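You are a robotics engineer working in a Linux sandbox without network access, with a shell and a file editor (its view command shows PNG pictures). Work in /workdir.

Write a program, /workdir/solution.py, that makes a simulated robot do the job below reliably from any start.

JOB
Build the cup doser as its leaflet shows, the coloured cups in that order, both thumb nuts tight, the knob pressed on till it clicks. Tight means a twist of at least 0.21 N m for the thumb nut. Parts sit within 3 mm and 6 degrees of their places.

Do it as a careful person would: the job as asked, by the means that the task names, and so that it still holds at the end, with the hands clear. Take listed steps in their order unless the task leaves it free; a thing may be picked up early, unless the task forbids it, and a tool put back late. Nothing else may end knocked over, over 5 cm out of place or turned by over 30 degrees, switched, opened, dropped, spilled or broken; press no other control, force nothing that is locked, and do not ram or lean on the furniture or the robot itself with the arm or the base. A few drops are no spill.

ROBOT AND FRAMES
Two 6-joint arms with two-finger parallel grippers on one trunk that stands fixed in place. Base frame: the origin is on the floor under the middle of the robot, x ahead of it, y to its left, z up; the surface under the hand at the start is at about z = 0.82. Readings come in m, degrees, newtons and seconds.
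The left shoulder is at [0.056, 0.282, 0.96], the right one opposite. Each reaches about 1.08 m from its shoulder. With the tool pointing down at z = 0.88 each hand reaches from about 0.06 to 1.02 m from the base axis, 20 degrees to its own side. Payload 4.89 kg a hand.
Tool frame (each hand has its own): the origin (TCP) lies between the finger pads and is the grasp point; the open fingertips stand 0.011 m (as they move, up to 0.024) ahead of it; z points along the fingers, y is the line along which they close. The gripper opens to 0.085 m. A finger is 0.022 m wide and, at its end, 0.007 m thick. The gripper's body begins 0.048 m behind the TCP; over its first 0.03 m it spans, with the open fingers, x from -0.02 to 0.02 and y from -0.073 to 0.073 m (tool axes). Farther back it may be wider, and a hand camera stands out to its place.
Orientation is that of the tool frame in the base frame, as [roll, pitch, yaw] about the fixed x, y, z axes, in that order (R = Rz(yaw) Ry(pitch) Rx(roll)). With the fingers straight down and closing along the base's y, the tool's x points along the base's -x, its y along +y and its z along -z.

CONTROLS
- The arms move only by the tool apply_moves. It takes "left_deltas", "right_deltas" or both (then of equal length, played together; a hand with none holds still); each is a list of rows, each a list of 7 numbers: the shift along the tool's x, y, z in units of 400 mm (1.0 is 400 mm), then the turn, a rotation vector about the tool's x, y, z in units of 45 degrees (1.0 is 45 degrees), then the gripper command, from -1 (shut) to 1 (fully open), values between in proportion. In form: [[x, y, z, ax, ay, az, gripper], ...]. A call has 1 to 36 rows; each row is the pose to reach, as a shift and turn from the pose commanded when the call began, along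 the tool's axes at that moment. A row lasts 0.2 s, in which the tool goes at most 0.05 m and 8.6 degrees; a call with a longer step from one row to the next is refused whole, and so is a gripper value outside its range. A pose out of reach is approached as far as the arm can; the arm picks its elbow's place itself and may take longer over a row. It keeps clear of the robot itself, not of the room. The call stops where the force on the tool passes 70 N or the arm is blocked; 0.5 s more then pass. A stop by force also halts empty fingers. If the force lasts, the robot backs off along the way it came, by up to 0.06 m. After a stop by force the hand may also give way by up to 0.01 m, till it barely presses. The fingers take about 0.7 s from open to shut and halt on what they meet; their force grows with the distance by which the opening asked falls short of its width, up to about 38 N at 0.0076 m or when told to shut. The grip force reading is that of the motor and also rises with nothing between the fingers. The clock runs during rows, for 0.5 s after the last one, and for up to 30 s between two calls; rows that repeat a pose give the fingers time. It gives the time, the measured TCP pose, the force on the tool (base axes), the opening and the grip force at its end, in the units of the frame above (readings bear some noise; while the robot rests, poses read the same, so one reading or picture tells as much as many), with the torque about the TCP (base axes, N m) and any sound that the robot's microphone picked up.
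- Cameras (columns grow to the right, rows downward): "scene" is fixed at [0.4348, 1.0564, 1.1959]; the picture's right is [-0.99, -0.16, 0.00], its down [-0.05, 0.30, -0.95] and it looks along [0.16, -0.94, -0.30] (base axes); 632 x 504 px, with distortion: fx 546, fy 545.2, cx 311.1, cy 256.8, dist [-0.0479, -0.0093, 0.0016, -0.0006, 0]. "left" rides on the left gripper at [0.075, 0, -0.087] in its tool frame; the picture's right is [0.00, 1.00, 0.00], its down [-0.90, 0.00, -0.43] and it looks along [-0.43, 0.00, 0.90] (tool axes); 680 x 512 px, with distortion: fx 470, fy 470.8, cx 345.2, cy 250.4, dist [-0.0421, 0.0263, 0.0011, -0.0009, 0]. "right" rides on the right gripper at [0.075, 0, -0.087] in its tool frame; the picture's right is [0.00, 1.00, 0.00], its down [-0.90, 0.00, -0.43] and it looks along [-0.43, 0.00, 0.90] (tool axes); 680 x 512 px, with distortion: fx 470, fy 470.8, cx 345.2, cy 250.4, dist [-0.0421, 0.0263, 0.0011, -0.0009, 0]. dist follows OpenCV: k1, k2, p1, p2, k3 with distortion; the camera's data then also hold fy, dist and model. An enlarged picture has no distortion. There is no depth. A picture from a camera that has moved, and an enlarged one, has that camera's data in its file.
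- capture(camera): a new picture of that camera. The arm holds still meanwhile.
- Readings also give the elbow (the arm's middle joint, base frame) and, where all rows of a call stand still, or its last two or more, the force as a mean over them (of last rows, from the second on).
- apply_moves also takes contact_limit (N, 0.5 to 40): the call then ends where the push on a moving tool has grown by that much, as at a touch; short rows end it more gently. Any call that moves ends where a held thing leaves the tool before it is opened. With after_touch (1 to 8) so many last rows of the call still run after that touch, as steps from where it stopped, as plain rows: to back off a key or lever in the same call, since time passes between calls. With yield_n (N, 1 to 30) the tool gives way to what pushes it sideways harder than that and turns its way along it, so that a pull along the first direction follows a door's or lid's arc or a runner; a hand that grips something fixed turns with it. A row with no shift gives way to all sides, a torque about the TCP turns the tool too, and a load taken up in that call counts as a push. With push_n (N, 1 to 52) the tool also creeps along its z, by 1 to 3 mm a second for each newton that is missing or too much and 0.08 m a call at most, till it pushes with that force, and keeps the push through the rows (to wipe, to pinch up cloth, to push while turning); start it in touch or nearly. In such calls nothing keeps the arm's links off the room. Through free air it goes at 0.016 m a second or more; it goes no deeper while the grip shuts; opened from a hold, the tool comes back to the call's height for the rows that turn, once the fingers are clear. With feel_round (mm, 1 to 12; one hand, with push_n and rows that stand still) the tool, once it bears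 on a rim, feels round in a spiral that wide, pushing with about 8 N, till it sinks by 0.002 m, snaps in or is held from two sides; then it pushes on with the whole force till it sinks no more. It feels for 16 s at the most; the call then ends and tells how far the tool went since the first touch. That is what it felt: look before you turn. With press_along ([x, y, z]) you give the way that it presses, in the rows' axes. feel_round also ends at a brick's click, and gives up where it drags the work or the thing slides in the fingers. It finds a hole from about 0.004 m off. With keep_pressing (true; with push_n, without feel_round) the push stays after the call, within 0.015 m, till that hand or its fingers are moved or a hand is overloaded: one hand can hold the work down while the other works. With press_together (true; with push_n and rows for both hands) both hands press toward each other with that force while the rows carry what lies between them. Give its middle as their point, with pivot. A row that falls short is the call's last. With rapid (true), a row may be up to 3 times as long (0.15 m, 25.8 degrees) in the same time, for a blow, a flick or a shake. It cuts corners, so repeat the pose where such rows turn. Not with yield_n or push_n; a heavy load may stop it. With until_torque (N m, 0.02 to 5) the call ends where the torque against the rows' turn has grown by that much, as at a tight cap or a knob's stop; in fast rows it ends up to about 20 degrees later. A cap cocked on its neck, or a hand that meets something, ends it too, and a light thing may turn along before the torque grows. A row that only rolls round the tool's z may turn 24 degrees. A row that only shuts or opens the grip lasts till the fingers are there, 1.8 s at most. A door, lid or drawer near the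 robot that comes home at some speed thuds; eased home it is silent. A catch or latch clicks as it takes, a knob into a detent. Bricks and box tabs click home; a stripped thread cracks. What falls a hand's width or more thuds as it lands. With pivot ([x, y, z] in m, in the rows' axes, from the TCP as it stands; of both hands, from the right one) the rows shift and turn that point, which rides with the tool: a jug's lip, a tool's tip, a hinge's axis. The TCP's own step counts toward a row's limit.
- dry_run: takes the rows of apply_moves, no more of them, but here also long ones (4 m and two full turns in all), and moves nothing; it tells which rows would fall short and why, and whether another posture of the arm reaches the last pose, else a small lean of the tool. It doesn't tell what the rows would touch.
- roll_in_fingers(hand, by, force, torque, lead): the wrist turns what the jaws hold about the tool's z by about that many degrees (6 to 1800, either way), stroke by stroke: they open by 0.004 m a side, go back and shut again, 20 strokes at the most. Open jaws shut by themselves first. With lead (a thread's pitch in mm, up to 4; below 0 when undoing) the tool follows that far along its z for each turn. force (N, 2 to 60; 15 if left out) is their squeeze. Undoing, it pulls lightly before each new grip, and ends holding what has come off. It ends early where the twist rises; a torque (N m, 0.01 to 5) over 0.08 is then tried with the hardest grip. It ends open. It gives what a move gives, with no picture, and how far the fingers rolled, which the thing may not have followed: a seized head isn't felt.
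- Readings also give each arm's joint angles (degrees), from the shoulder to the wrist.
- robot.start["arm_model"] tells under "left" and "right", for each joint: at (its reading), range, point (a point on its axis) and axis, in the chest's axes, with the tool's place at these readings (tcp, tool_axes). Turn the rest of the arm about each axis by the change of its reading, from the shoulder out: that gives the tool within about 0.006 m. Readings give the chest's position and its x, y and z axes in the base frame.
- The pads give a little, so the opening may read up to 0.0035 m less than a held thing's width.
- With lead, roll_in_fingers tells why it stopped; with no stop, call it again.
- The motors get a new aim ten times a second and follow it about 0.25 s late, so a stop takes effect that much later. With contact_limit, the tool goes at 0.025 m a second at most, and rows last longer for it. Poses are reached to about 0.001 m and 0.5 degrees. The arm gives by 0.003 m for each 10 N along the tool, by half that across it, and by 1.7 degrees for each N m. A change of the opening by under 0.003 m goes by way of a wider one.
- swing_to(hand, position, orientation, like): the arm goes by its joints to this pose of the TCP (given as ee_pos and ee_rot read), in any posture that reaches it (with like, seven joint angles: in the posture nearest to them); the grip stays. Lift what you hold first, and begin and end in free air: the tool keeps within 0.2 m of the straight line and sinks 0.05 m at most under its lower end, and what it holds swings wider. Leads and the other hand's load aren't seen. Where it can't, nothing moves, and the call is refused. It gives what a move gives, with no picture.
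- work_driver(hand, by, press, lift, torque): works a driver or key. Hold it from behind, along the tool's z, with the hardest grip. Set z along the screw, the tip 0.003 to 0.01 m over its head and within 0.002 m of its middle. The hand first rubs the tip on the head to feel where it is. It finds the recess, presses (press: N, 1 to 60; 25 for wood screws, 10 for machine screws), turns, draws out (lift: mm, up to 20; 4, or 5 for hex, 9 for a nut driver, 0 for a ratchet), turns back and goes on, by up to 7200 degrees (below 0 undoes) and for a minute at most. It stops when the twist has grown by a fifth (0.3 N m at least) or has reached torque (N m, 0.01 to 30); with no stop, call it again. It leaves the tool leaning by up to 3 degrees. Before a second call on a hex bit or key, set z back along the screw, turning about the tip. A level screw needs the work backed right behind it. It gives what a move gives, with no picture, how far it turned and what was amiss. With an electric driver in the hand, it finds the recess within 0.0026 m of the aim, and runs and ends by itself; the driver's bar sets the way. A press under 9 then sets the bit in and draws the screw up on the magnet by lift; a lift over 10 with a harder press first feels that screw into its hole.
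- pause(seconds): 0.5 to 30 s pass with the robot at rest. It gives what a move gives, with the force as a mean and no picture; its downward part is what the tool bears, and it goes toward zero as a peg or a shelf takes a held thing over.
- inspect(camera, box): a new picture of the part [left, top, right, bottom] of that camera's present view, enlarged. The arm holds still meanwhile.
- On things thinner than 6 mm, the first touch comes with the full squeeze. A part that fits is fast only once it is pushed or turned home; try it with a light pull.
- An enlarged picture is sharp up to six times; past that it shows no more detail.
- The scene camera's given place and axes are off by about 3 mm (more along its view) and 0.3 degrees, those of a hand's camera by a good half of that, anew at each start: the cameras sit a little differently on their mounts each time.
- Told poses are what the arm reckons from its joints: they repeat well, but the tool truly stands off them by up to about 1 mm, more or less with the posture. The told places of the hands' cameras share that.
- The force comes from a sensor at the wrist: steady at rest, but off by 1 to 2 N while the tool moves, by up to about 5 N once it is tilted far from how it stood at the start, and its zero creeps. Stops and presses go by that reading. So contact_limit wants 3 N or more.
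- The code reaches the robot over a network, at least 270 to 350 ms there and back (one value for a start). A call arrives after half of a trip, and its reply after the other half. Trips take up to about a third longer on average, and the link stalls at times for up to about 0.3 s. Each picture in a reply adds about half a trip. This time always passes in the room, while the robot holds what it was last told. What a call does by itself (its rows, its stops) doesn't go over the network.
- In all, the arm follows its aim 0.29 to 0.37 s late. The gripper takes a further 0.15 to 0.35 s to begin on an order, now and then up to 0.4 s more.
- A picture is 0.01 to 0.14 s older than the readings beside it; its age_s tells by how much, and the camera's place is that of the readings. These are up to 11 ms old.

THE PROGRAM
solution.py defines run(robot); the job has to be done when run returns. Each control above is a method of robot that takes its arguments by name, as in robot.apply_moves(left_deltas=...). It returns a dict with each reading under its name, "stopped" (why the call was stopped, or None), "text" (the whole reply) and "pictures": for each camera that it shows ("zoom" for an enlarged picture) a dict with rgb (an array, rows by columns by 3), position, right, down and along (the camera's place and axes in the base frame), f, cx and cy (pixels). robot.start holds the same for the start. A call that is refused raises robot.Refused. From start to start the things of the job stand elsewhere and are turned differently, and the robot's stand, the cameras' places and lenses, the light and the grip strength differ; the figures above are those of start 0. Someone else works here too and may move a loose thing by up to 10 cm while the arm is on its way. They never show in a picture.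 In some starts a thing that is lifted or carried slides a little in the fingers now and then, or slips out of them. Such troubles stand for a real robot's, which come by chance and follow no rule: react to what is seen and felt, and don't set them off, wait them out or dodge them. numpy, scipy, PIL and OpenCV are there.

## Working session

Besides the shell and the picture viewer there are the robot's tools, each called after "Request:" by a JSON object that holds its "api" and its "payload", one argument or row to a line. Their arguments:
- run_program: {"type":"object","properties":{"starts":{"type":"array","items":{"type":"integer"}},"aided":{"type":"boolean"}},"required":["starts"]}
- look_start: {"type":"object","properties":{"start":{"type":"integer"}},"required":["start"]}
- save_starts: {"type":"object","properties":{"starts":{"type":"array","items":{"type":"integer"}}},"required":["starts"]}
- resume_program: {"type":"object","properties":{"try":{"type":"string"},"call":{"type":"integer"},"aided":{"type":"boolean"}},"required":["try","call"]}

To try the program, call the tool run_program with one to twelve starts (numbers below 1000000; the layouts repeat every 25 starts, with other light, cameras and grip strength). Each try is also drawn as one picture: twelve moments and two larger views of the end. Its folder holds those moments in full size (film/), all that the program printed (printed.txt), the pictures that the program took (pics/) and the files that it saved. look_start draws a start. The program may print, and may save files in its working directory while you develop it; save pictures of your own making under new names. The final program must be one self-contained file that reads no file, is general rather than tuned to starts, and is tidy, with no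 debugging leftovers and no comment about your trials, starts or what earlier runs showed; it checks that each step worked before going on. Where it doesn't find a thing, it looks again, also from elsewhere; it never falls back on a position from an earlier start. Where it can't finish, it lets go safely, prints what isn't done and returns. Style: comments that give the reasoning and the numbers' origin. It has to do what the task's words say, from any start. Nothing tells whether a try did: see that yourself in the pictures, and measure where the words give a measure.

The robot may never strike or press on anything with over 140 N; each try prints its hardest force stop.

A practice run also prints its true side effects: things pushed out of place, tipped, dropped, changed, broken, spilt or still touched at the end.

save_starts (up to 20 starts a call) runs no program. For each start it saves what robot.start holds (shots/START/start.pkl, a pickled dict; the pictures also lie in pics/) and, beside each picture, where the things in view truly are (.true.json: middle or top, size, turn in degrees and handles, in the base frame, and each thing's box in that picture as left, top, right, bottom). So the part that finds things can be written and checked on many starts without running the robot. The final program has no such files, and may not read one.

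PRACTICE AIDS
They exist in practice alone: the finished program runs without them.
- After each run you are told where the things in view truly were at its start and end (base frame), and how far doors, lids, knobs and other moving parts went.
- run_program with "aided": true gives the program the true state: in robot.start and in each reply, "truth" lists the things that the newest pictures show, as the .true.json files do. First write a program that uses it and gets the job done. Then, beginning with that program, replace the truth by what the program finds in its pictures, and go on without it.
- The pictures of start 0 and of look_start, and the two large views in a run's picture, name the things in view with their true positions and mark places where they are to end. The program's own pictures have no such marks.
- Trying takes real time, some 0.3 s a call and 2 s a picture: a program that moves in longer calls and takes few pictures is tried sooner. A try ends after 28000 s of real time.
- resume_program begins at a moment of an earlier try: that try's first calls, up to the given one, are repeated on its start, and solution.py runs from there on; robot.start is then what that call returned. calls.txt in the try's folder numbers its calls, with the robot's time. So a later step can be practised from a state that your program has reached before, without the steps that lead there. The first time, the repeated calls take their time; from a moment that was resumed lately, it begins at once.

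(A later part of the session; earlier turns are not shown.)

```bash
cd /workdir && cat src/a_head.py src/b_shapes.py src/e_bench.py
```

```text
"""Build the cup doser as its leaflet shows.

The hand cameras find everything by laying the known outlines of the parts over
their pictures. Each part is stood up if need be, gripped, measured again in the
fingers, lowered onto its place by feel and checked by eye before the next one.

Lengths are in metres and angles in degrees, but the shapes are written in
millimetres. A pose is a 4 x 4 matrix.
"""
import functools
import itertools

import cv2
import numpy as np
from scipy.spatial.transform import Rotation

MM = 0.001
UP = np.array([0.0, 0.0, 1.0])
DOWN = np.diag([-1.0, 1.0, -1.0])  # tool axes: fingers down, camera on the robot's side


class Trouble(Exception):
    """A step cannot be finished."""


class Mishap(Trouble):
    """Something went wrong that another attempt may put right."""


# ---------------------------------------------------------------- geometry

def unit(v):
    return v / np.maximum(np.linalg.norm(v, axis=-1, keepdims=True), 1e-12)


def turn(axis, degrees):
    return Rotation.from_euler(axis, degrees, degrees=True).as_matrix()


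def pose(position=(0, 0, 0), axes=None):
    T = np.eye(4)
    T[:3, 3] = position
    if axes is not None:
        T[:3, :3] = axes
    return T


def inverse(T):
    return pose(-T[:3, :3].T @ T[:3, 3], T[:3, :3].T)


def carry(T, points):
    return np.asarray(points, float) @ T[:3, :3].T + T[:3, 3]


def shifted(T, by):
    return pose(T[:3, 3] + by, T[:3, :3])


def nudged(T, step, about):
    """T, shifted by step[:3] and turned by the rotation vector step[3:] about a point."""
    R = Rotation.from_rotvec(step[3:]).as_matrix()
    return pose(R @ (T[:3, 3] - about) + about + step[:3], R @ T[:3, :3])


def tool_axes(yaw, pitch=0.0, roll=0.0):
    """Pitch tips the tool about its closing line; above 0 the camera rises."""
    return Rotation.from_euler('xyz', [roll, pitch, yaw], degrees=True).as_matrix() @ DOWN


def tool_angles(T):
    """Yaw, pitch and roll of a tool pose, or of many."""
    R = T[..., :3, :3] @ DOWN
    return np.degrees([np.arctan2(R[..., 1, 0], R[..., 0, 0]), np.arcsin(np.clip(-R[..., 2, 0], -1, 1)),
                       np.arctan2(R[..., 2, 1], R[..., 2, 2])])


def heading(T):
    return np.degrees(np.arctan2(T[1, 0], T[0, 0]))


def lean(T):
    """Angle between a part's axis and the vertical."""
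    return np.degrees(np.arccos(np.clip(T[2, 2], -1, 1)))


def wrapped(angle, period=360.0):
    return (angle + period / 2) % period - period / 2


def apart(a, b):
    """Level distance between two points."""
    return float(np.hypot(a[0] - b[0], a[1] - b[1]))


def ring(radius, count):
    angles = np.arange(count) * 2 * np.pi / count
    return radius * np.column_stack([np.cos(angles), np.sin(angles), 0 * angles])


def outside(beyond):
    """Signed distance from a body, given how far a point lies beyond each pair of its faces."""
    return np.linalg.norm(np.maximum(beyond, 0), axis=-1) + np.minimum(beyond.max(axis=-1), 0)


# ---------------------------------------------------------------- shapes

class Shape:
    """A body made of turned pieces and blocks, with the edges that show on it.

    turned: (x, y, [(radius, z), ...]) from the bottom up
    blocks: (x0, x1, y0, y1, z0, z1)
    wells:  (x, y, radius, z0, z1), hollows that one can look into
    rims:   (x, y, z, radius), circular edges
    frames: (x0, x1, y0, y1, z), rectangular edges
    """

    def __init__(self, name, turned=(), blocks=(), wells=(), rims=(), frames=()):
        self.name = name
        self.turned = [(np.array([x, y, 0]) * MM, np.array(side) * MM) for x, y, side in turned]
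        self.blocks = np.reshape(blocks, (-1, 3, 2)) * MM
        self.wells = np.reshape(wells, (-1, 5)) * MM
        points, tangents = [np.zeros((0, 3))], [np.zeros((0, 3))]
        for x, y, z, radius in rims:
            spokes = ring(1.0, int(np.clip(3 * radius, 20, 90)))
            points.append((radius * spokes + [x, y, z]) * MM)
            tangents.append(np.cross(UP, spokes))
        for x0, x1, y0, y1, z in frames:
            corners = np.array([[x0, y0, z], [x1, y0, z], [x1, y1, z], [x0, y1, z]]) * MM
            for a, b in zip(corners, np.roll(corners, 1, axis=0)):
                line = self._line(a, b, 5 * MM)
                points.append(line[0])
                tangents.append(line[1])
        self.creases = np.vstack(points), np.vstack(tangents)
        hull = [ring(r, 24) + at + z * UP for at, side in self.turned for r, z in side]
        hull += [np.array(list(itertools.product(*block))) for block in self.blocks]
        self.hull = np.vstack(hull)
        self.skin = np.vstack([self.hull, self.creases[0]])[::3]
        self.middle = (self.hull.min(axis=0) + self.hull.max(axis=0)) / 2
        self.size = np.linalg.norm(self.hull - self.middle, axis=1).max()
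        self.height = self.hull[:, 2].max()

    @staticmethod
    def _line(a, b, pitch):
        count = max(2, int(np.linalg.norm(b - a) / pitch))
        share = (np.arange(count)[:, None] + 0.5) / count
        return a + share * (b - a), np.tile(unit(b - a), (count, 1))

    def edges(self, eye):
        """Points on the edges that an eye (in the shape's axes) sees, and their directions."""
        lines = [self.creases]
        for at, side in self.turned:
            to_eye = eye - at
            off_axis, bearing = np.hypot(*to_eye[:2]), np.arctan2(to_eye[1], to_eye[0])
            for (r0, z0), (r1, z1) in zip(side, side[1:]):
                # The sight grazes a cone where the cone, drawn on to the eye's height,
                # is touched by a tangent from the eye.
                radius = r0 + (r1 - r0) * (to_eye[2] - z0) / max(z1 - z0, 1e-9)
                if z1 - z0 < 3 * MM or abs(radius) > 0.9 * off_axis:
                    continue
                for sign in (-1, 1):
                    angle = bearing + sign * np.arccos(radius / off_axis)
                    spoke = np.array([np.cos(angle), np.sin(angle), 0])
                    # Seen nearly end-on, a flank is short and earns fewer points.
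                    pitch = 1.6 * MM * np.linalg.norm(to_eye) / off_axis
                    lines.append(self._line(at + r0 * spoke + z0 * UP, at + r1 * spoke + z1 * UP, pitch))
            for below, (r, z), above in zip(side, side[1:], side[2:]):
                # A gentle bend shows only where one of its sides faces the eye and the other does not.
                if below[1] < z < above[1] and r > 10 * MM:
                    spokes = ring(1.0, int(3 * r / MM))
                    sights = to_eye - r * spokes - z * UP
                    facing = [(sights * spokes).sum(axis=1) - sights[:, 2] * (r1 - r) / (z1 - z)
                              for r1, z1 in (below, above)]
                    spokes = spokes[facing[0] * facing[1] < 0]
                    lines.append((at + r * spokes + z * UP, np.cross(UP, spokes)))
        points, tangents = (np.vstack(column) for column in zip(*lines))
        seen = np.flatnonzero(~self.hides(points, eye))
        # A rim seen edge-on would pile its points on one line, so each small cell of the view keeps one.
        sight = unit(eye - self.middle)
        across = unit(np.cross(sight, [0.6, 0.8, 0.01]))
        rays = points[seen] - eye
        rays *= np.linalg.norm(eye - self.middle) / np.abs(rays @ sight)[:, None]
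        cells = np.floor(rays @ across / (1.4 * MM)) + 1e4 * np.floor(rays @ np.cross(sight, across) / (1.4 * MM))
        seen = seen[np.unique(cells, return_index=True)[1]]
        return points[seen], tangents[seen]

    def hides(self, points, eye):
        """Which points have this body between them and the eye?"""
        steps = np.geomspace(0.6 * MM, 0.11, 44)[:, None]
        p = points[:, None] + steps * unit(eye - points)[:, None]
        x, y, z = np.moveaxis(p, -1, 0)
        skin = 0.25 * MM  # so that a body does not hide its own edges
        solid = np.zeros(z.shape, bool)
        for at, side in self.turned:
            radius = np.minimum(*(np.interp(z + dz, side[:, 1], side[:, 0], 0, 0) for dz in (-skin, skin)))
            solid |= np.hypot(x - at[0], y - at[1]) < radius - skin
        for block in self.blocks:
            solid |= ((p > block[:, 0] + skin) & (p < block[:, 1] - skin)).all(axis=-1)
        for x0, y0, radius, z0, z1 in self.wells:
            solid &= (np.hypot(x - x0, y - y0) > radius) | (z < z0) | (z > z1)
        return solid.any(axis=1)

    def distance(self, points):
        """Signed distance of points (in the shape's axes) from the body, wells filled in."""
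        found = [outside(np.abs(points - block.mean(axis=1)) - np.ptp(block, axis=1) / 2)
                 for block in self.blocks]
        z = points[..., 2]
        for at, side in self.turned:
            off_axis = np.hypot(points[..., 0] - at[0], points[..., 1] - at[1])
            for (r0, z0), (r1, z1) in zip(side, side[1:]):
                if z1 > z0:
                    slant = (z1 - z0) / np.hypot(z1 - z0, r1 - r0)
                    radial = (off_axis - np.interp(z, [z0, z1], [r0, r1])) * slant
                    found.append(outside(np.stack([radial, np.maximum(z0 - z, z - z1)], axis=-1)))
        return np.min(found, axis=0)


class Kind(Shape):
    """A loose part of the kit. Its origin is the middle of its underside.

    colour:    what it looks like, a key of Picture.likeness
    lying:     the lean of its axis when it lies on its side
    period:    after how many degrees about its axis it looks the same (0: it is round)
    two_ended: it may go in either way up
    """

    def __init__(self, name, colour, lying=90, period=0, two_ended=False, **body):
        super().__init__(name, **body)
        self.colour, self.lying, self.period, self.two_ended = colour, lying, period, two_ended


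class Thing:
    """A shape at a pose; the pose is None while its place is not known."""

    def __init__(self, shape, T=None):
        self.shape, self.T = shape, T
        self.last_seen, self.taken_from = None, None  # its middle when it was lost, its pose when it was gripped
        self.failures = []  # the arms and tilts with which handling it went wrong

    @property
    def middle(self):
        return carry(self.T, self.shape.middle)

    def distance_to(self, point):
        """Its level distance from a point, by where it was last seen."""
        place = self.last_seen if self.T is None else self.middle
        return np.inf if place is None else apart(place, point)

    def lose(self):
        self.last_seen, self.T = self.middle, None


# The sizes were measured in enlarged pictures of the hand cameras.
POST_Y, POST_TOP, CUP_CIRCLE = 105, 75, 48
CUP_HOLES = [(CUP_CIRCLE * np.cos(a), CUP_CIRCLE * np.sin(a)) for a in np.radians(30 + 60 * np.arange(6))]

# The base's origin is the foot of the spindle; x points to the leaflet, y to the red stripe.
STRIPE = (-70.5, -60.5, 45, 117.5, 0)
OUTLET = (0, CUP_CIRCLE, 0, 11.4)
BASE = Shape(
    'base', blocks=[(-74, 74, -125, 125, -16, 0)],
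    turned=[(0, 0, [(6, 0), (6, POST_TOP - 1.5), (4.5, POST_TOP)])]
    + [(0, y, [(4, 0), (4, POST_TOP - 1), (3, POST_TOP)]) for y in (-POST_Y, POST_Y)],
    rims=[OUTLET, (0, 0, POST_TOP, 4.5), (0, 0, POST_TOP - 1.5, 6)]
    + [(0, y, POST_TOP, 3) for y in (-POST_Y, POST_Y)],
    frames=[STRIPE, (-73.7, 73.7, -124.7, 124.7, -0.6)])

COLLAR = Kind(
    'collar', 'brass', two_ended=True,
    turned=[(0, 0, [(15, 0), (15, 18)])],
    rims=[(0, 0, z, r) for z in (0.2, 17.8) for r in (14.8, 6.7)])
WHEEL = Kind(
    'wheel', 'white', period=60,
    turned=[(0, 0, [(72, 0), (72, 8), (14, 8), (14, 31)])],
    wells=[(x, y, 12.85, 0, 8) for x, y in CUP_HOLES],
    rims=[(0, 0, 8, 72), (0, 0, 0, 72), (0, 0, 30.8, 13.9), (0, 0, 30.8, 6.6)]
    + [(x, y, 8, 12.85) for x, y in CUP_HOLES])
CUP = {colour: Kind(
    colour + ' cup', colour, lying=83,
    turned=[(0, 0, [(12.5, 0), (12.5, 26), (15.5, 26), (15.5, 40)])],
    wells=[(0, 0, bore + 1.5, 37, 40)],
    rims=[(0, 0, 0.2, 12.3), (0, 0, 26, 15.5), (0, 0, 39.8, 15.35), (0, 0, 38, bore), (0, 0, 0, bore)])
    for colour, bore in (('red', 10.1), ('yellow', 8.6), ('green', 7.1))}
SPACER = Kind(
    'spacer', 'black', two_ended=True,
    turned=[(0, 0, [(10, 0), (10, 51)])],
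    rims=[(0, 0, z, r) for z in (0.2, 50.8) for r in (9.85, 4.9)])
BRIDGE = Kind(
    'bridge', 'navy', period=360,
    blocks=[(-21, 21, -122, 122, 0, 8)], frames=[(-21, 21, -122, 122, z) for z in (0, 8)],
    rims=[(0, -POST_Y, 8, 4.55), (0, POST_Y, 8, 4.55), (0, 0, 8, 6.6), (0, -CUP_CIRCLE, 8, 10.4)])
NUT = Kind(
    'thumb nut', 'metal',
    turned=[(0, 0, [(9, 0), (9, 4), (14.7, 4), (14.7, 16)])],
    rims=[(0, 0, 0.2, 8.9), (0, 0, 4.2, 14.5), (0, 0, 15.8, 14.5), (0, 0, 15.8, 4.5), (0, 0, 0.2, 4.5)])
KNOB = Kind(
    'knob', 'red',
    turned=[(0, 0, [(13, 0), (13, 18), (11.5, 20.5), (6, 22)])],
    rims=[(0, 0, 0.2, 12.9), (0, 0, 0.2, 6.4), (0, 0, 19, 12.6)])
THROAT = Kind(
    'feed throat', 'metal', lying=69,
    turned=[(0, 0, [(10, 0), (10, 16), (15, 16), (15, 20.4), (26.6, 43), (26.6, 64)])],
    wells=[(0, 0, 25.75, 44.5, 64)],
    rims=[(0, 0, 0.3, 9.7), (0, 0, 16, 15), (0, 0, 44.8, 25.3), (0, 0, 64, 25.7), (0, 0, 64, 27)])

# The workplace round the base, in the base's axes.
BENCH_Z, BOARD_Z = -26, -16
BOARD_X, BOARD_Y = (-82, 158), (-430, 430)
GROUND = Shape('bench', blocks=[
    (-95, 420, -1000, 1000, -150, BENCH_Z),
    (*BOARD_X, *BOARD_Y, -40, BOARD_Z)])
FIXTURES = [
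    Shape('rests of the bridge', blocks=[(98, 154, y - 6, y + 6, BOARD_Z, -4) for y in (-70, 70)]),
    Shape('pegs', turned=[(106, y, [(4.5, BOARD_Z), (4.5, -2)]) for y in (330, 380)]),
    Shape('socket', turned=[(106, -370, [(17, BOARD_Z), (17, 0)])]),
    Shape('pillar', blocks=[(280, 420, 200, 340, BENCH_Z, 900)]),
    Shape('guard door', blocks=[(350, 420, -900, 200, 180, 900)]),
    Shape('control box', blocks=[(175, 420, 545, 900, BENCH_Z, 130)]),
    Shape('tray of caps', blocks=[(-40, 80, 555, 720, BENCH_Z, 10)]),
    Shape('height gauge', blocks=[(175, 290, -635, -485, BENCH_Z, 0), (190, 270, -635, -505, 0, 320)]),
    Shape('rack of tubes', blocks=[(140, 420, -1000, -635, BENCH_Z, 190)]),
    Shape('scales', blocks=[(-90, 140, -1000, -665, BENCH_Z, 30)])]
LEAFLET = Shape('leaflet', blocks=[(0, 310, -155, 260, -100, 0)])
LEAFLET_POSE = pose(np.array([236, 0, BENCH_Z + 4]) * MM, turn('y', -60))


# ---------------------------------------------------------------- the bench

FAR = 0.04


def finger_points(gap):
    """Points on both fingers, in the tool's axes. They thicken towards their roots."""
    sections = ((0, 11, 7.5), (9, 11, 8), (18, 11, 10), (29, 12, 16), (40, 16, 25), (52, 20, 32))
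    return np.array([(x * half * MM, side * (gap / 2 + y * thick * MM), fingertip(gap) - back * MM)
                     for back, half, thick in sections
                     for x in (-1, 0, 1) for y in (0, 1) for side in (-1, 1)])


# Balls (x, y, z, radius) that enclose the hand from its palm to the wrist, in the tool's axes.
HAND_BALLS = MM * np.array(
    [(0, y, z, 21) for y in (-53, -27, 0, 27, 53) for z in (-69, -95)]
    + [(0, 0, z, 43) for z in (-112, -140, -170)] + [(0, 0, z, 48) for z in (-205, -242, -270)]
    + [(50, 0, -115, 18), (80, 0, -100, 28)])


class Bench:
    """Where everything stands."""

    def __init__(self, base):
        self.base = base
        self.ground = Thing(GROUND, base.T)
        self.fixtures = [Thing(shape, base.T) for shape in FIXTURES] + [Thing(LEAFLET, base.T @ LEAFLET_POSE)]
        self.parts = [Thing(kind) for kind in
                      (COLLAR, WHEEL, *CUP.values(), *CUP.values(), SPACER, SPACER, BRIDGE, NUT, NUT, KNOB, THROAT)]
        self.built = []
        self.perches = []  # poses on pins and in holes in which the part being fitted may have come to rest

    def at(self, x, y, z=0):
        """A point given in millimetres in the base's axes."""
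        return carry(self.ground.T, np.array([x, y, z]) * MM)

    def things(self, without=None):
        return [self.base] + [p for p in self.parts if p.T is not None and p is not without]

    def loose(self):
        return [part for part in self.parts if part not in self.built]

    def room(self, points, without=None, radius=0.0, ground=True):
        """How far points are from anything else; more than FAR is not told apart."""
        least = np.full(points.shape[:-1], FAR + np.max(radius))
        if not points.size:
            return least
        low, high = points.reshape(-1, 3).min(axis=0), points.reshape(-1, 3).max(axis=0)
        for thing in self.things(without) + self.fixtures + [self.ground] * ground:
            hull = carry(thing.T, thing.shape.hull)
            first, last = hull.min(axis=0) - least.max(), hull.max(axis=0) + least.max()
            if (first < high).all() and (last > low).all():
                near = ((points > first) & (points < last)).all(axis=-1)
                least[near] = np.minimum(least[near], thing.shape.distance(carry(inverse(thing.T), points[near])))
        return np.minimum(least - radius, FAR)

    def arm_room(self, arm, poses, without=None, reached=False):
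        """For tool poses, the room round the hand (without fingers) and the arm; -1 if not easily reached."""
        easy, elbow, outer, knuckle, wrist = arm.links(poses)
        easy |= reached
        joints = [a + share * (b - a) for a, b, shares in (
            (wrist, knuckle, (0.5, 1, 1.15)), (knuckle, outer, (0.5, 1, 1.15)), (outer, elbow, (0.15, 0.3, 0.5)))
            for share in shares]
        balls = np.concatenate([placed(poses, HAND_BALLS[:, :3]), np.stack(joints, axis=1)], axis=1)
        radius = np.concatenate([HAND_BALLS[:, 3], np.full(len(joints), 0.052)])
        room = np.full(len(poses), -1.0)
        room[easy] = self.room(balls[easy], without, radius).min(axis=1)
        return room

    def finger_room(self, poses, gap, without=None, ground=True):
        return self.room(placed(poses, finger_points(gap)), without, ground=ground).min(axis=1)

    def height(self, points, without=None):
        """The height of what a part would rest on at these places: bench, board, base, wheel or bridge."""
        x, y, _ = np.moveaxis(carry(inverse(self.ground.T), points) / MM, -1, 0)
        on_board = (x > BOARD_X[0]) & (x < BOARD_X[1]) & (y > BOARD_Y[0]) & (y < BOARD_Y[1])
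        z = self.ground.T[2, 3] + np.where(on_board, BOARD_Z, BENCH_Z) * MM
        for thing in self.things(without):
            if thing.shape in (BASE, WHEEL, BRIDGE):
                x, y, _ = np.moveaxis(carry(inverse(thing.T), points), -1, 0)
                if thing.shape is WHEEL:
                    over, top = np.hypot(x, y) < WHEEL.hull[:, 0].max(), 8 * MM
                else:
                    (_, length), (_, width), (_, top) = thing.shape.blocks[0]
                    over = (np.abs(x) < length) & (np.abs(y) < width)
                z = np.where(over, np.maximum(z, thing.T[2, 3] + top), z)
        return z


def placed(poses, points):
    """Points carried by each of many poses."""
    return np.einsum('nij,mj->nmi', poses[:, :3, :3], points) + poses[:, None, :3, 3]
```

```bash
cd /workdir && cat src/f_find.py
```

```text
# ---------------------------------------------------------------- finding things

PITCH = 2 * MM  # of the views from above


def from_above(pictures, image_of, frame, xs, ys):
    """The pictures laid on the plane z = 0 of a frame, one layer each; NaN where one sees nothing."""
    layers = []
    for picture in pictures:
        view, seen = picture.flat(image_of(picture), frame, xs, ys)
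        view[~seen] = np.nan
        layers.append(view)
    return np.array(layers)


def merged(layers):
    """The mean of the layers that see a place; elsewhere the mean of all."""
    count = np.isfinite(layers).sum(axis=0)
    return np.where(count > 0, np.nansum(layers, axis=0) / np.maximum(count, 1), np.nanmean(layers)).astype(np.float32)


def base_look(x, y):
    look = np.zeros(x.shape + (3,))
    look[(np.abs(x) < 74) & (np.abs(y) < 125)] = 1
    look[np.hypot(x - OUTLET[0], y - OUTLET[1]) < OUTLET[3]] = -1
    look[(x > STRIPE[0]) & (x < STRIPE[1]) & (y > STRIPE[2]) & (y < STRIPE[3])] = (1, -1, -1)
    return look, (np.abs(x) < 80) & (np.abs(y) < 131)


def wheel_look(x, y):
    holes = np.any([np.hypot(x - a, y - b) < 12.85 for a, b in CUP_HOLES], axis=0)
    return (np.hypot(x, y) < 72) - 2.0 * holes, np.hypot(x, y) < 80


def bridge_look(x, y):
    holes = (np.hypot(x, y + CUP_CIRCLE) < 10.4) | (np.hypot(x, y) < 6.6)
    return ((np.abs(x) < 21) & (np.abs(y) < 122)) - 1.0 * holes, (np.abs(x) < 29) & (np.abs(y) < 130)


def spot(pictures, image_of, frame, look_of, yaws):
    """The pose in the plane z = 0 of a frame at which a flat pattern matches best."""
    half = 68
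    xs, ys = np.arange(-150, 200) * PITCH, np.arange(-340, 340) * PITCH
    view = merged(from_above(pictures, image_of, frame, xs, ys))
    # A trace of ripple keeps the match defined where the view is blank.
    view += np.random.default_rng(0).normal(0, 0.03, view.shape).astype(np.float32)
    offsets = np.arange(-half, half + 1) * PITCH / MM
    grid = np.stack(np.meshgrid(offsets, offsets, indexing='ij'), axis=-1)
    found = []
    for yaw in yaws:
        look, mask = look_of(*np.moveaxis(grid @ turn('z', yaw)[:2, :2], -1, 0))
        match = cv2.matchTemplate(view, look.astype(np.float32), cv2.TM_CCOEFF_NORMED, mask=mask.astype(np.uint8))
        _, value, _, (column, row) = cv2.minMaxLoc(np.nan_to_num(match, posinf=0))
        found.append((value, frame @ pose([xs[row + half], ys[column + half], 0], turn('z', yaw))))
    return max(found, key=lambda item: item[0])[1]


def find_flat(bench, kind, pictures):
    """The wheel or the bridge where it matches best, and how well (0 to 1)."""
    image_of, look_of, yaws, spins = {
        WHEEL: (lambda p: p.tone().mean(axis=-1), wheel_look, range(-30, 30, 6), [0]),
        BRIDGE: (lambda p: p.likeness('navy'), bridge_look, range(-90, 90, 4), [0, 180])}[kind]
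    best, others = (None, 0.0), bench.things()
    # As a rule it lies level on the bench, the board or its rests; if dropped, higher up and aslant.
    for height, slant in ((BOARD_Z, 2), (-8, 12), (15, 12), (40, 12), (65, 12)):
        T = spot(pictures, image_of, shifted(bench.ground.T, (height + 8) * MM * UP), look_of, yaws)
        for spin, rise in itertools.product(spins, (-10, 0, 12)):
            thing = Thing(kind, T @ pose((rise - 8) * MM * UP, turn('z', spin)))
            for reach in (10, 5)[slant < 5:]:
                fit(thing, pictures, (10, 10, slant, slant, slant, 5), others=others, reach=reach * MM)
            best = max(best, (thing, edge_share(thing, pictures, others)[0]), key=lambda item: item[1])
        if best[1] > 0.55:
            break
    return best


def edge_tensor(picture):
    """The products of the slopes, scaled so that faint edges count as much as bold ones."""
    gx, gy = picture.slopes
    terms = np.stack([(a * b).sum(axis=-1) for a, b in ((gx, gx), (gy, gy), (gx, gy))], axis=-1)
    return cv2.GaussianBlur(terms / (terms[..., :1] + terms[..., 1:2] + (2 * picture.faint) ** 2), (0, 0), 1.5)


def suspects(bench, kind, pictures, count, without=None):
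    """Places where there is most sign of a kind that no known thing accounts for."""
    metal = kind.colour == 'metal'

    def evidence(picture):
        free = 1 - picture.fingers
        for thing in bench.things(without):
            if thing.shape.size < 0.06:
                free &= 1 - picture.covered_by(carry(thing.T, thing.shape.hull))
            elif metal:  # a part may lie on a large thing, so only its edges are left out
                for pixel in picture.project(outline(picture, thing)[0]).astype(int).tolist():
                    cv2.circle(free, pixel, 3, 0, -1)
        free = cv2.erode(free, None, iterations=5 if metal else 2)
        return edge_tensor(picture) * free[..., None] if metal else picture.likeness(kind.colour) * free

    frame = shifted(bench.ground.T, -8 * MM * UP)
    xs, ys = np.arange(-50, 180) * PITCH, np.arange(-320, 321) * PITCH
    points = carry(frame, np.stack(np.meshgrid(xs, ys, [0.0], indexing='ij'), axis=-1)[:, :, 0])
    free = ~((xs[:, None] > 0.229) & (ys > -0.16))  # the leaflet stands there, and then the bench ends
    for shape in FIXTURES:
        free &= shape.distance(carry(inverse(bench.ground.T), points)) > 5 * MM
    if kind.colour == 'black':  # so is the floor in the shadow before the bench
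        free[xs < -0.085] = False
    if metal:  # the print on the board's label is all edges
        free[np.ix_(xs < -0.048, (ys > 0.3) & (ys < 0.435))] = False
    layers = from_above(pictures, evidence, frame, xs, ys)
    seen, sigma = np.isfinite(layers), 0.55 * kind.size / PITCH
    layers[:, ~free] = 0
    if metal:
        # Metal has the grey of the bench. It is told by edges that run every way; straight ones do not count.
        pooled = [cv2.GaussianBlur(np.nan_to_num(layer), (0, 0), sigma) for layer in layers]
        xx, yy, xy = np.moveaxis(pooled, -1, 0)
        layers, seen = 4 * (xx + yy - np.hypot(xx - yy, 2 * xy)), seen[..., 0]
    view = (np.where(seen, layers, 0).sum(axis=0) / np.maximum(seen.sum(axis=0), 1)).astype(np.float32)
    if not metal:
        # A blob of the part's size curves down every way; a long edge or a wide area does not.
        smooth = cv2.GaussianBlur(view, (0, 0), sigma)
        xx, yy, xy = (cv2.Sobel(smooth, cv2.CV_32F, *by, scale=sigma ** 2 / 4) for by in ((2, 0), (0, 2), (1, 1)))
        view = -(xx + yy) - 0.7 * np.hypot(xx - yy, 2 * xy)
    view[~free] = 0
    places = []
    while len(places) < count and view.max() > 0.02:
        row, column = np.unravel_index(view.argmax(), view.shape)
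        places.append(points[row, column])
        cv2.circle(view, (int(column), int(row)), int((kind.size + 4 * MM) / PITCH), 0, -1)
    return places


def colour_match(thing, pictures):
    """How well a thing's outline is filled with its colour, and holds all of it (0 to 1)."""
    values, kind = [], thing.shape
    for picture in pictures:
        if picture.shows(thing.middle[None])[0]:
            body = picture.covered_by(carry(thing.T, kind.hull))
            away = cv2.distanceTransform(1 - body, cv2.DIST_L2, 3) / picture.scale(thing.middle)
            like, free = picture.likeness(kind.colour), picture.fingers == 0
            halo = (away > 1.5 * MM) & (away < 7 * MM) & free
            spill = like[halo].mean() if halo.any() and kind.colour not in ('metal', 'white') else 0
            values.append(min(like[(body > 0) & free].sum() / max((body * free).sum(), 1) / 0.7, 1) * (1 - spill))
    return float(np.mean(values)) if values else 0.0


def resting_heights(bench, kind, axes, places, without):
    """The heights of a part's middle when it is let down at these places."""
    hull = (kind.hull - kind.middle) @ axes.T
    return (bench.height(places[:, None] + hull, without) - hull[:, 2]).max(axis=1)


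def recognise(bench, kind, near, pictures, spread, without=None):
    """The pose of a round part near a point that the pictures bear out best, and how well (0 to 1)."""
    pictures = [p for p in pictures if p.shows(near[None])[0]]
    offsets = np.arange(-spread, spread + 1e-6, 2 * MM)
    places = near + np.array([(x, y, 0) for x in offsets for y in offsets])
    others = bench.things(without)

    def best_place(axes, raised):
        middles = places.copy()
        middles[:, 2] = resting_heights(bench, kind, axes, places, without) + raised
        centre = np.array([near[0], near[1], np.median(middles[:, 2])])
        thing, total = Thing(kind, pose(centre - axes @ kind.middle, axes)), np.zeros(len(places))
        for picture in pictures:
            points, tangents = kind.edges(carry(inverse(thing.T), picture.eye))
            points = carry(thing.T, points)
            pixels = picture.project(points)
            dx, dy = (picture.project(points + MM * tangents @ axes.T) - pixels).T
            direction = np.round(np.arctan2(dx, -dy) * 8 / np.pi).astype(int) % 8
            maps, shrink = picture.rough_edges
            moved = pixels + (picture.project(middles) - picture.project(centre))[:, None]
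            index = np.clip((moved + 0.5) * shrink + 1, 0, np.array(maps.shape[:0:-1]) - 1).astype(int)
            total += maps[direction, index[..., 1], index[..., 0]].sum(axis=1, dtype=float) / np.sqrt(len(points))
        return total.max(), pose(middles[total.argmax()] - axes @ kind.middle, axes)

    def judged(T, perched=False):
        thing = fit(Thing(kind, T), pictures, (4, 4, 2, 8, 8, 8), others=others, reach=2.5 * MM)
        share, count = edge_share(thing, pictures, others)
        rests = resting_heights(bench, kind, thing.T[:3, :3], thing.middle + ring(3 * MM, 6), without)
        # A part cannot float, but it may lean on another.
        propped = max(bench.room(carry(thing.T, kind.skin), without, ground=False).min(), 0) + 3 * MM
        aloft = max(rests.min() - thing.middle[2], min(thing.middle[2] - rests.max(), propped), 1.5 * MM) - 1.5 * MM
        match = colour_match(thing, pictures) / (1 if perched else 1 + (aloft / (5 * MM)) ** 2)
        # Of two poses that fit equally well, the one that explains more edges is the better.
        return (share - 0.3) * np.sqrt(count) * match, thing, share * match

    def best_of(leans, yaw_step, raised=0):
        found = []
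        for angle in leans:
            if angle <= 90 or not kind.two_ended:
                yaws = range(0, 360, yaw_step) if angle % 180 else [0]
                rough = [best_place(turn('z', yaw) @ turn('y', angle), raised) for yaw in yaws]
                rough.sort(key=lambda r: -r[0])
                found += rough[:1] + [r for r in rough if r[1][:3, 2] @ rough[0][1][:3, 2] < 0][:1]
        return [judged(T @ pose(axes=turn('z', spin)))
                for _, T in sorted(found, key=lambda r: -r[0])[:4] for spin in range(0, kind.period or 1, 5)]

    if not pictures:
        return None, 0.0
    if kind is WHEEL:  # leaning on the pins; it is large, so the angles are tried finely
        return max(best_of(range(15, 66, 5), 10), key=lambda item: item[0])[1:]
    found = best_of((0, 180, kind.lying), 15)
    if without:  # the pose that it was last seen in
        found.append(judged(without.T))
    found += [judged(T, True) for shape, T in bench.perches if shape is kind and apart(T[:3, 3], near) < spread + 0.03]
    # On a step, such as the board's edge, a part may lean at any angle; on the doser it may also lie higher.
    aslant = (15, 30, 45, 60, 105, 135, 160)
    if np.ptp(bench.height(near + ring(spread + kind.size / 2, 12), without)) > 0:
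        found += best_of(aslant, 30)
    astray = any(part.shape is kind and part.last_seen is not None for part in bench.parts)
    if astray and BASE.distance(carry(inverse(bench.base.T), near) * [1, 1, 0]) < 0.01:
        for raised in np.arange(0, 0.045, 0.011):
            if max(score for _, _, score in found) < 0.6:
                found += best_of((0, 180, kind.lying, *aslant), 30, raised)
    return max(found, key=lambda item: item[0])[1:]
```

```bash
cd /workdir && sed -n 1,330p src/h_job.py
```

```text
# ---------------------------------------------------------------- the job

class Step:
    """A part's place in the doser (mm, in the base's axes) and how it gets there.

    entry: the height at which it meets its pin or hole
    proud: how far above its place it comes to rest before it is screwed or pressed home
    tilts: the angles that the hand may have to its axis
    """

    def __init__(self, kind, x, y, z, entry=POST_TOP, proud=0, tilts=(-30, 20)):
        self.kind, self.place, self.tilts = kind, np.array([x, y, z]) * MM, tilts
        self.rise, self.proud = (entry - z) * MM, proud * MM


# The leaflet's panels in their order. The heights add up from the parts: collar 18, spacer 51, bridge 8.
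PANELS = [
    [Step(COLLAR, 0, 0, 0)],
    [Step(WHEEL, 0, 0, 18)],
    [Step(CUP[colour], x, y, 0, entry=26) for colour, (x, y) in zip(('red', 'green', 'yellow') * 2, CUP_HOLES)],
    [Step(SPACER, 0, y, 0) for y in (POST_Y, -POST_Y)],
    [Step(BRIDGE, 0, 0, 51)],
    [Step(NUT, 0, y, 59, proud=7.4) for y in (POST_Y, -POST_Y)],
    [Step(KNOB, 0, 0, 60, proud=1.5, tilts=(-20, 10))],
    # Unless the hand leans, the throat's bowl hides its spigot from the camera.
    [Step(THROAT, 0, -CUP_CIRCLE, 43, entry=59, tilts=(-30, -20))]]

TOUCH = 8  # N; well over the 2 N that the sensor is off by on the move
TIGHT = 0.21  # N m, as the job asks
LEAD = 1.25  # mm a turn, of the posts' M8 thread
# How well a part must match. Close by, real parts score over 0.55 and look-alikes up to 0.35; a survey
# gives only leads, which may score less.
GLIMPSED, SEEN = 0.3, 0.45


def squared(T, goal, period=0):
    """The goal pose of a part, turned about its axis (by whole periods, if any) to be nearest to T."""
    relative = goal[:3, :3].T @ T[:3, :3]
    spin = np.degrees(np.arctan2(relative[1, 0] - relative[0, 1], relative[0, 0] + relative[1, 1]))
    return goal @ pose(axes=turn('z', period * round(spin / period) if period else spin))


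def close_to(T, goal, distance, degrees):
    miss = inverse(goal) @ T
    return (np.linalg.norm(miss[:3, 3]) < distance
            and Rotation.from_matrix(miss[:3, :3]).magnitude() < np.radians(degrees))


class Job:
    def __init__(self, robot):
        self.arms = [Arm(robot, 'left'), Arm(robot, 'right')]
        self.bench = None
        self.todo = [step for panel in PANELS for step in panel]

    # ------------------------------------------------------------ moving about

    @staticmethod
    def parking(arm):
        return pose([0.3, arm.side * 0.62, 1.2], tool_axes(0))

    def parked(self, arm):
        return apart(arm.T[:3, 3], self.parking(arm)[:3, 3]) < 0.02

    def travel(self, arm, goal):
        """Take one hand to a pose by a free way, with the other hand out of the way."""
        for other in self.arms:
            if other is not arm and not self.parked(other):
                self.drive(other, self.parking(other))
        self.drive(arm, goal)

    def drive(self, arm, goal):
        route = plan_route(self.bench, arm, goal)
        if route is None and arm.T[2, 3] < self.bench.at(0, 0, 250)[2]:  # it may stand in a tight spot
            arm.move(shifted(arm.T, 0.04 * UP + 0.02 * unit(arm.shoulder - arm.T[:3, 3])), contact_limit=TOUCH)
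            route = plan_route(self.bench, arm, goal)
        if route is None:
            raise Mishap('no free way for the %s hand' % arm.name)
        if not arm.move(*route, pace=0.03 if arm.load else 0.045):
            raise Mishap('the %s hand was stopped: %s' % (arm.name, arm.reply['stopped']))

    @staticmethod
    def settle(arm, goal):
        """Go to a pose nearby. The arm lands up to 1 mm off, but its readings tell by how much."""
        for _ in range(3):
            if not arm.move(goal, pace=0.01):
                raise Mishap('the %s hand was stopped: %s' % (arm.name, arm.reply['stopped']))
            if close_to(arm.T, goal, 0.25 * MM, 0.17):
                break

    @staticmethod
    def feel_to(arm, goal):
        """Go slowly to a pose where the fingers have little room."""
        if not arm.move(goal, pace=0.005, contact_limit=TOUCH) and not close_to(arm.T, goal, 2 * MM, 2):
            raise Mishap('the fingers met something')

    def arms_for(self, point):
        """The arms with a cost each for working at a point, the best first."""
        return sorted([(3 * apart(arm.shoulder, point) + 0.4 * self.parked(arm), arm) for arm in self.arms],
                      key=lambda item: item[0])

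    def view(self, arm, target, distances, yaws, pitches, radius=None):
        """A list of one picture of a target, from the first of the given viewpoints that has room; or of none."""
        poses = np.array([viewpoint(target, distance, yaw, pitch)
                          for distance in distances for yaw in yaws for pitch in pitches])
        free = (self.bench.arm_room(arm, poses) > 0.015) & (self.bench.finger_room(poses, OPEN) > 0.015)
        if not free.any():
            return []
        arm.opening = OPEN
        self.travel(arm, poses[free.argmax()])
        return [arm.look(target, radius) if radius else arm.look()]

    def two_views(self, target, distances, radius=None):
        """Pictures of a target from two sides, at about a right angle."""
        arm = self.arms_for(target)[0][1]
        first = 1 if tool_angles(arm.T)[0] > 0 else -1
        return [picture for side in (first, -first) for picture in self.view(
            arm, target, distances, side * np.array([50, 35, 65, 20, 85, 5]), (-10, -18, 0, -28), radius)]

    # ------------------------------------------------------------ looking

    def find_base(self):
        left, right = self.arms
        right.move(self.parking(right))
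        level = pose([0.6, 0.1, 0.82 - BENCH_Z * MM])  # the bench is at about 0.82
        for x, y in ((0.5, 0.12), (0.6, 0.12), (0.5, 0.3), (0.5, -0.1), (0.4, 0.12)):
            left.move(pose([x, y, 1.2], tool_axes(0)))
            pictures = [left.look()]
            base = Thing(BASE, spot(pictures, Picture.tone, level, base_look, range(-12, 13, 4)))
            fit(base, pictures, (10, 10, 3, 0.05, 0.05, 5), reach=6 * MM)
            if edge_share(base, pictures)[0] > 0.4:
                self.bench = Bench(base)
                return
        raise Trouble('the base is not to be seen')

    def tune(self, arm):
        """Calibrate an arm's camera on the base. The first arm tells where the base is; the second follows it."""
        target, pictures = self.bench.at(0, 0, 20), []
        for yaw, pitch, distance in ((0, 10, 0.3), (-80, 0, 0.27), (0, -15, 0.25), (80, 0, 0.27)):
            pictures += self.view(arm, target, [distance], [yaw * arm.side, yaw * arm.side / 2], [pitch])
        base = Thing(BASE, self.bench.base.T)
        calibrate(arm, base, pictures)
        log('tuned', '%.2f' % edge_share(base, pictures)[0], base.T[:3, 3].round(4))
        if edge_share(base, pictures)[0] < 0.4:
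            raise Trouble('the %s camera does not bear out the base' % arm.name)
        arm.white = white_of(base, pictures)
        if arm is self.arms[0]:
            self.bench = Bench(base)
        else:
            arm.bias = self.bench.base.T[:3, 3] - base.T[:3, 3]
            arm.note(arm.reply)

    def sweep(self, arm, shift=0):
        """Overlapping pictures of one arm's half of the bench."""
        return [picture for k, y in enumerate(range(100, 600, 95)) for picture in self.view(
            arm, self.bench.at((85, 55)[k % 2], arm.side * (y + shift), -20), (0.33, 0.37),
            (90 * arm.side, 60 * arm.side), (14, 0))]

    def take_stock(self, pictures, shunned=()):
        """Forget the loose parts that the pictures do not bear out, and find what they show of the lost ones."""
        bench = self.bench
        if not pictures:
            return
        for part in bench.loose():
            if part.T is not None:
                others = bench.things(part)
                thing = fit(Thing(part.shape, part.T), pictures, (2, 2, 1, 2, 2, 2), others=others)
                share, count = edge_share(thing, pictures, others)
                if count > 30 and share < 0.3:
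                    part.lose()
        # Plain colours first: what is known is left out of the search for the rest.
        for kind in (WHEEL, BRIDGE, *CUP.values(), KNOB, COLLAR, SPACER, THROAT, NUT):
            wanted = [part for part in bench.parts if part.shape is kind and part.T is None]
            if not wanted:
                continue
            if kind.period:
                found = [find_flat(bench, kind, pictures)]
                if kind is WHEEL and found[0][1] < SEEN and wanted[0].last_seen is not None:
                    found.append(recognise(bench, kind, wanted[0].last_seen, pictures, 0.05))
            else:
                places = suspects(bench, kind, pictures, len(wanted) + (10 if kind.colour == 'metal' else 3))
                found = [recognise(bench, kind, place, pictures, 0.75 * kind.size + 4 * MM) for place in places]
            for thing, score in sorted(found, key=lambda item: -item[1]):
                log('stock', kind.name, '%.2f' % score, thing and thing.middle.round(3), thing and '%.0f' % lean(thing.T))
                if wanted and score > GLIMPSED:
                    taken = [other.middle for other in bench.things() if other.shape.size < 0.06]
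                    if kind.period or all(np.linalg.norm(thing.middle - p) > 18 * MM for p in [*taken, *shunned]):
                        part = min(wanted, key=lambda p: p.distance_to(thing.middle))
                        part.T = thing.T
                        wanted.remove(part)

    def close_look(self, part):
        """Measure a part from two sides. Tells whether it is there."""
        kind, others = part.shape, self.bench.things(part)
        if kind.period:
            pictures = self.two_views(part.middle, (0.3, 0.34))
            thing = fit(Thing(kind, part.T), pictures, (6, 6, 3, 3, 3, 4), others=others, reach=5 * MM)
            score = edge_share(thing, pictures, others)[0]
        else:
            pictures = self.two_views(part.middle, (0.24, 0.29), 0.06)
            thing, score = recognise(self.bench, kind, part.middle, pictures, 12 * MM, part)
        log('close', kind.name, 'score %.2f' % score, thing and 'lean %.0f' % lean(thing.T), thing and thing.middle.round(4))
        show(pictures, [thing], others)
        if score > SEEN:
            part.T = thing.T
        return score > SEEN

    def locate(self, part):
        """Measure a part closely; if it is not where it was, look round there, then everywhere."""
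        shunned = []
        for attempt in range(6):
            if part.T is not None:
                if self.close_look(part):
                    return
                part.lose()
                shunned += [part.last_seen] * (attempt > 0)
            if attempt < 2 and part.last_seen is not None:
                arm = self.arms_for(part.last_seen)[0][1]
                target = np.array([*part.last_seen[:2], self.bench.at(0, 0)[2]])
                self.take_stock([picture for yaw in (70, 0, -70) for picture in self.view(
                    arm, target, (0.36, 0.32), (yaw, 0.6 * yaw), (10, 0, -12))], shunned)
            if part.T is None:
                self.take_stock([picture for arm in self.arms for picture in self.sweep(arm, -30 * (attempt % 3))],
                                shunned)
        raise Trouble('the %s is not to be found' % part.shape.name)

    # ------------------------------------------------------------ handling

    def grasp(self, part, plan):
        arm, others = plan.arm, self.bench.things(part)
        arm.opening, part.T, part.taken_from = plan.opening, plan.start, plan.start
        self.travel(arm, shifted(plan.take, 0.05 * way_in(plan.take)))
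        # Someone may have moved it meanwhile.
        pictures = [arm.look()]
        seen = fit(Thing(part.shape, part.T), pictures, (2, 2, 0.3, 0.5, 0.5, 0.5), others=others)
        share, shift = edge_share(seen, pictures, others)[0], seen.middle - part.middle
        log('hover', 'share %.2f' % share, (shift / MM).round(1))
        show(pictures, [seen], others)
        if share < 0.35 or np.linalg.norm(shift) > 3 * MM:
            raise Mishap('the %s has moved' % part.shape.name)
        goal = shifted(plan.take, shift * [1, 1, 0])
        arm.move(shifted(goal, 0.03 * way_in(goal)), pace=0.015)
        self.feel_to(arm, goal)
        arm.grip(0)
        log('grip', 'gap %.1f of %.1f' % (arm.gap / MM, plan.hold.width / MM), 'miss', ((arm.T[:3, 3] - goal[:3, 3]) / MM).round(1), arm.force.round(1), arm.reply[arm.name + '_grasp_force'])
        # The pads give, so the opening reads up to 3.5 mm less than the width.
        if not -4.5 * MM < arm.gap - plan.hold.width < 2 * MM:
            raise Mishap('the fingers did not close on the %s as they should' % part.shape.name)
        # The pads centre the part, but do not make up for where the hand landed along them.
        arm.load, arm.grasp = part, shifted(inverse(plan.take) @ part.T, (inverse(arm.T) @ goal)[:3, 3] * [1, 0, 1])

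    def lift(self, arm):
        """Raise the held part straight up, off any pin and out of any hole."""
        part, rises = arm.load, np.arange(0.025, 0.11, 0.01)
        skin = carry(part.T, part.shape.skin)
        clear = self.bench.room(skin + rises[:, None, None] * UP, part).min(axis=1) > 6 * MM
        if not arm.move(shifted(arm.T, rises[clear.argmax()] * UP), pace=0.01):
            raise Mishap('the %s did not come up' % part.shape.name)

    def measure_load(self, arm):
        """Measure how the part sits in the fingers, for it may have slid. Gives the picture, if that shows it."""
        part, picture = arm.load, arm.look()
        others, axes = self.bench.things(part), arm.T[:3, :3]
        pads = carry(arm.T, [0, 0, fingertip(arm.gap) - 8 * MM])

        # The pads hold it centred and square; it can only slide and swivel between them.
        across, spin = unit(np.cross(axes[:, 1], pads - picture.eye)), 0.3 if part.shape is BRIDGE else 3

        def tried(slide, swivel, slack, swell):
            start = nudged(part.T, np.concatenate([slide * MM * across, np.radians(swivel) * axes[:, 1]]), pads)
            thing = fit(Thing(part.shape, start), [picture], (*slack, spin), axes, others, swell=swell)
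            return edge_share(thing, [picture], others)[0], thing

        # The apparent size tells the distance to 2 mm only, so it is believed only if the part has slid.
        share, thing = tried(0, 0, (0.6, 1, 1.2, 0.4, 2), 0.04)
        if share < 0.6:
            found = [tried(slide, swivel, (2.5, 1, 2.5, 0.4, 4), 0.012)
                     for slide in range(-12, 13, 3) for swivel in (-24, -12, 0, 12, 24)]
            share, thing = max([(share + 0.08, thing), *found], key=lambda item: item[0])
            log('slid?', '%.2f' % share)
        log('in hand', 'share %.2f' % share, (axes.T @ (thing.middle - part.middle) / MM).round(1), (axes.T @ Rotation.from_matrix(thing.T[:3, :3] @ part.T[:3, :3].T).as_rotvec(degrees=True)).round(1))
        show([picture], [thing], others)
        if share < 0.3:
            return None
        arm.grasp, part.T = inverse(arm.T) @ thing.T, thing.T
        return picture

    @staticmethod
    def let_go(arm):
        """Open the fingers a little and draw them straight off the part."""
        arm.load = None
        arm.grip(arm.gap + 2 * MM + RELEASE)
        arm.move(shifted(arm.T, 0.045 * way_in(arm.T)), pace=0.015)

    def set_down(self, arm, goal):
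        part = arm.load
        self.travel(arm, shifted(goal @ inverse(arm.grasp), 0.03 * UP))
        if self.measure_load(arm):
            goal = squared(part.T, goal)
            arm.move(shifted(goal @ inverse(arm.grasp), 8 * MM * UP), pace=0.01)
        arm.move(shifted(arm.T, (goal[2, 3] - part.T[2, 3] - 5 * MM) * UP), pace=0.003, contact_limit=4)
        log('down', arm.reply['stopped'] and 'touch', ((part.T[:3, 3] - goal[:3, 3]) / MM).round(1), arm.force.round(1))
        self.let_go(arm)

    def recover(self):
        """After a mishap: get the hands free and clear."""
        for arm in self.arms:
            if arm.load:
                self.lift(arm)
                self.set_down(arm, plan_set_aside(self.bench, arm))
            elif arm.T[2, 3] < self.bench.at(0, 0, 130)[2]:
                if arm.opening == 0 and arm.gap > 4 * MM:
                    arm.grip(arm.gap + 2 * MM + RELEASE)
                arm.move(shifted(arm.T, 0.05 * way_in(arm.T)), pace=0.015)

    # ------------------------------------------------------------ building

    def built(self, *kinds):
        return [part for part in self.bench.built if part.shape in kinds]

    def askew(self, kind):
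        """By how much the wheel or the bridge is turned from its place."""
        return wrapped(heading(self.built(kind)[0].T) - heading(self.bench.base.T), kind.period)

    def about_spindle(self, degrees):
        return self.bench.base.T @ pose(axes=turn('z', degrees)) @ inverse(self.bench.base.T)

    def read_wheel(self, pictures):
        """Measure how the wheel stands with its cups; it turns freely."""
        turning = self.built(WHEEL, *CUP.values())
        rest = [thing for thing in self.bench.things() if thing not in turning]
```

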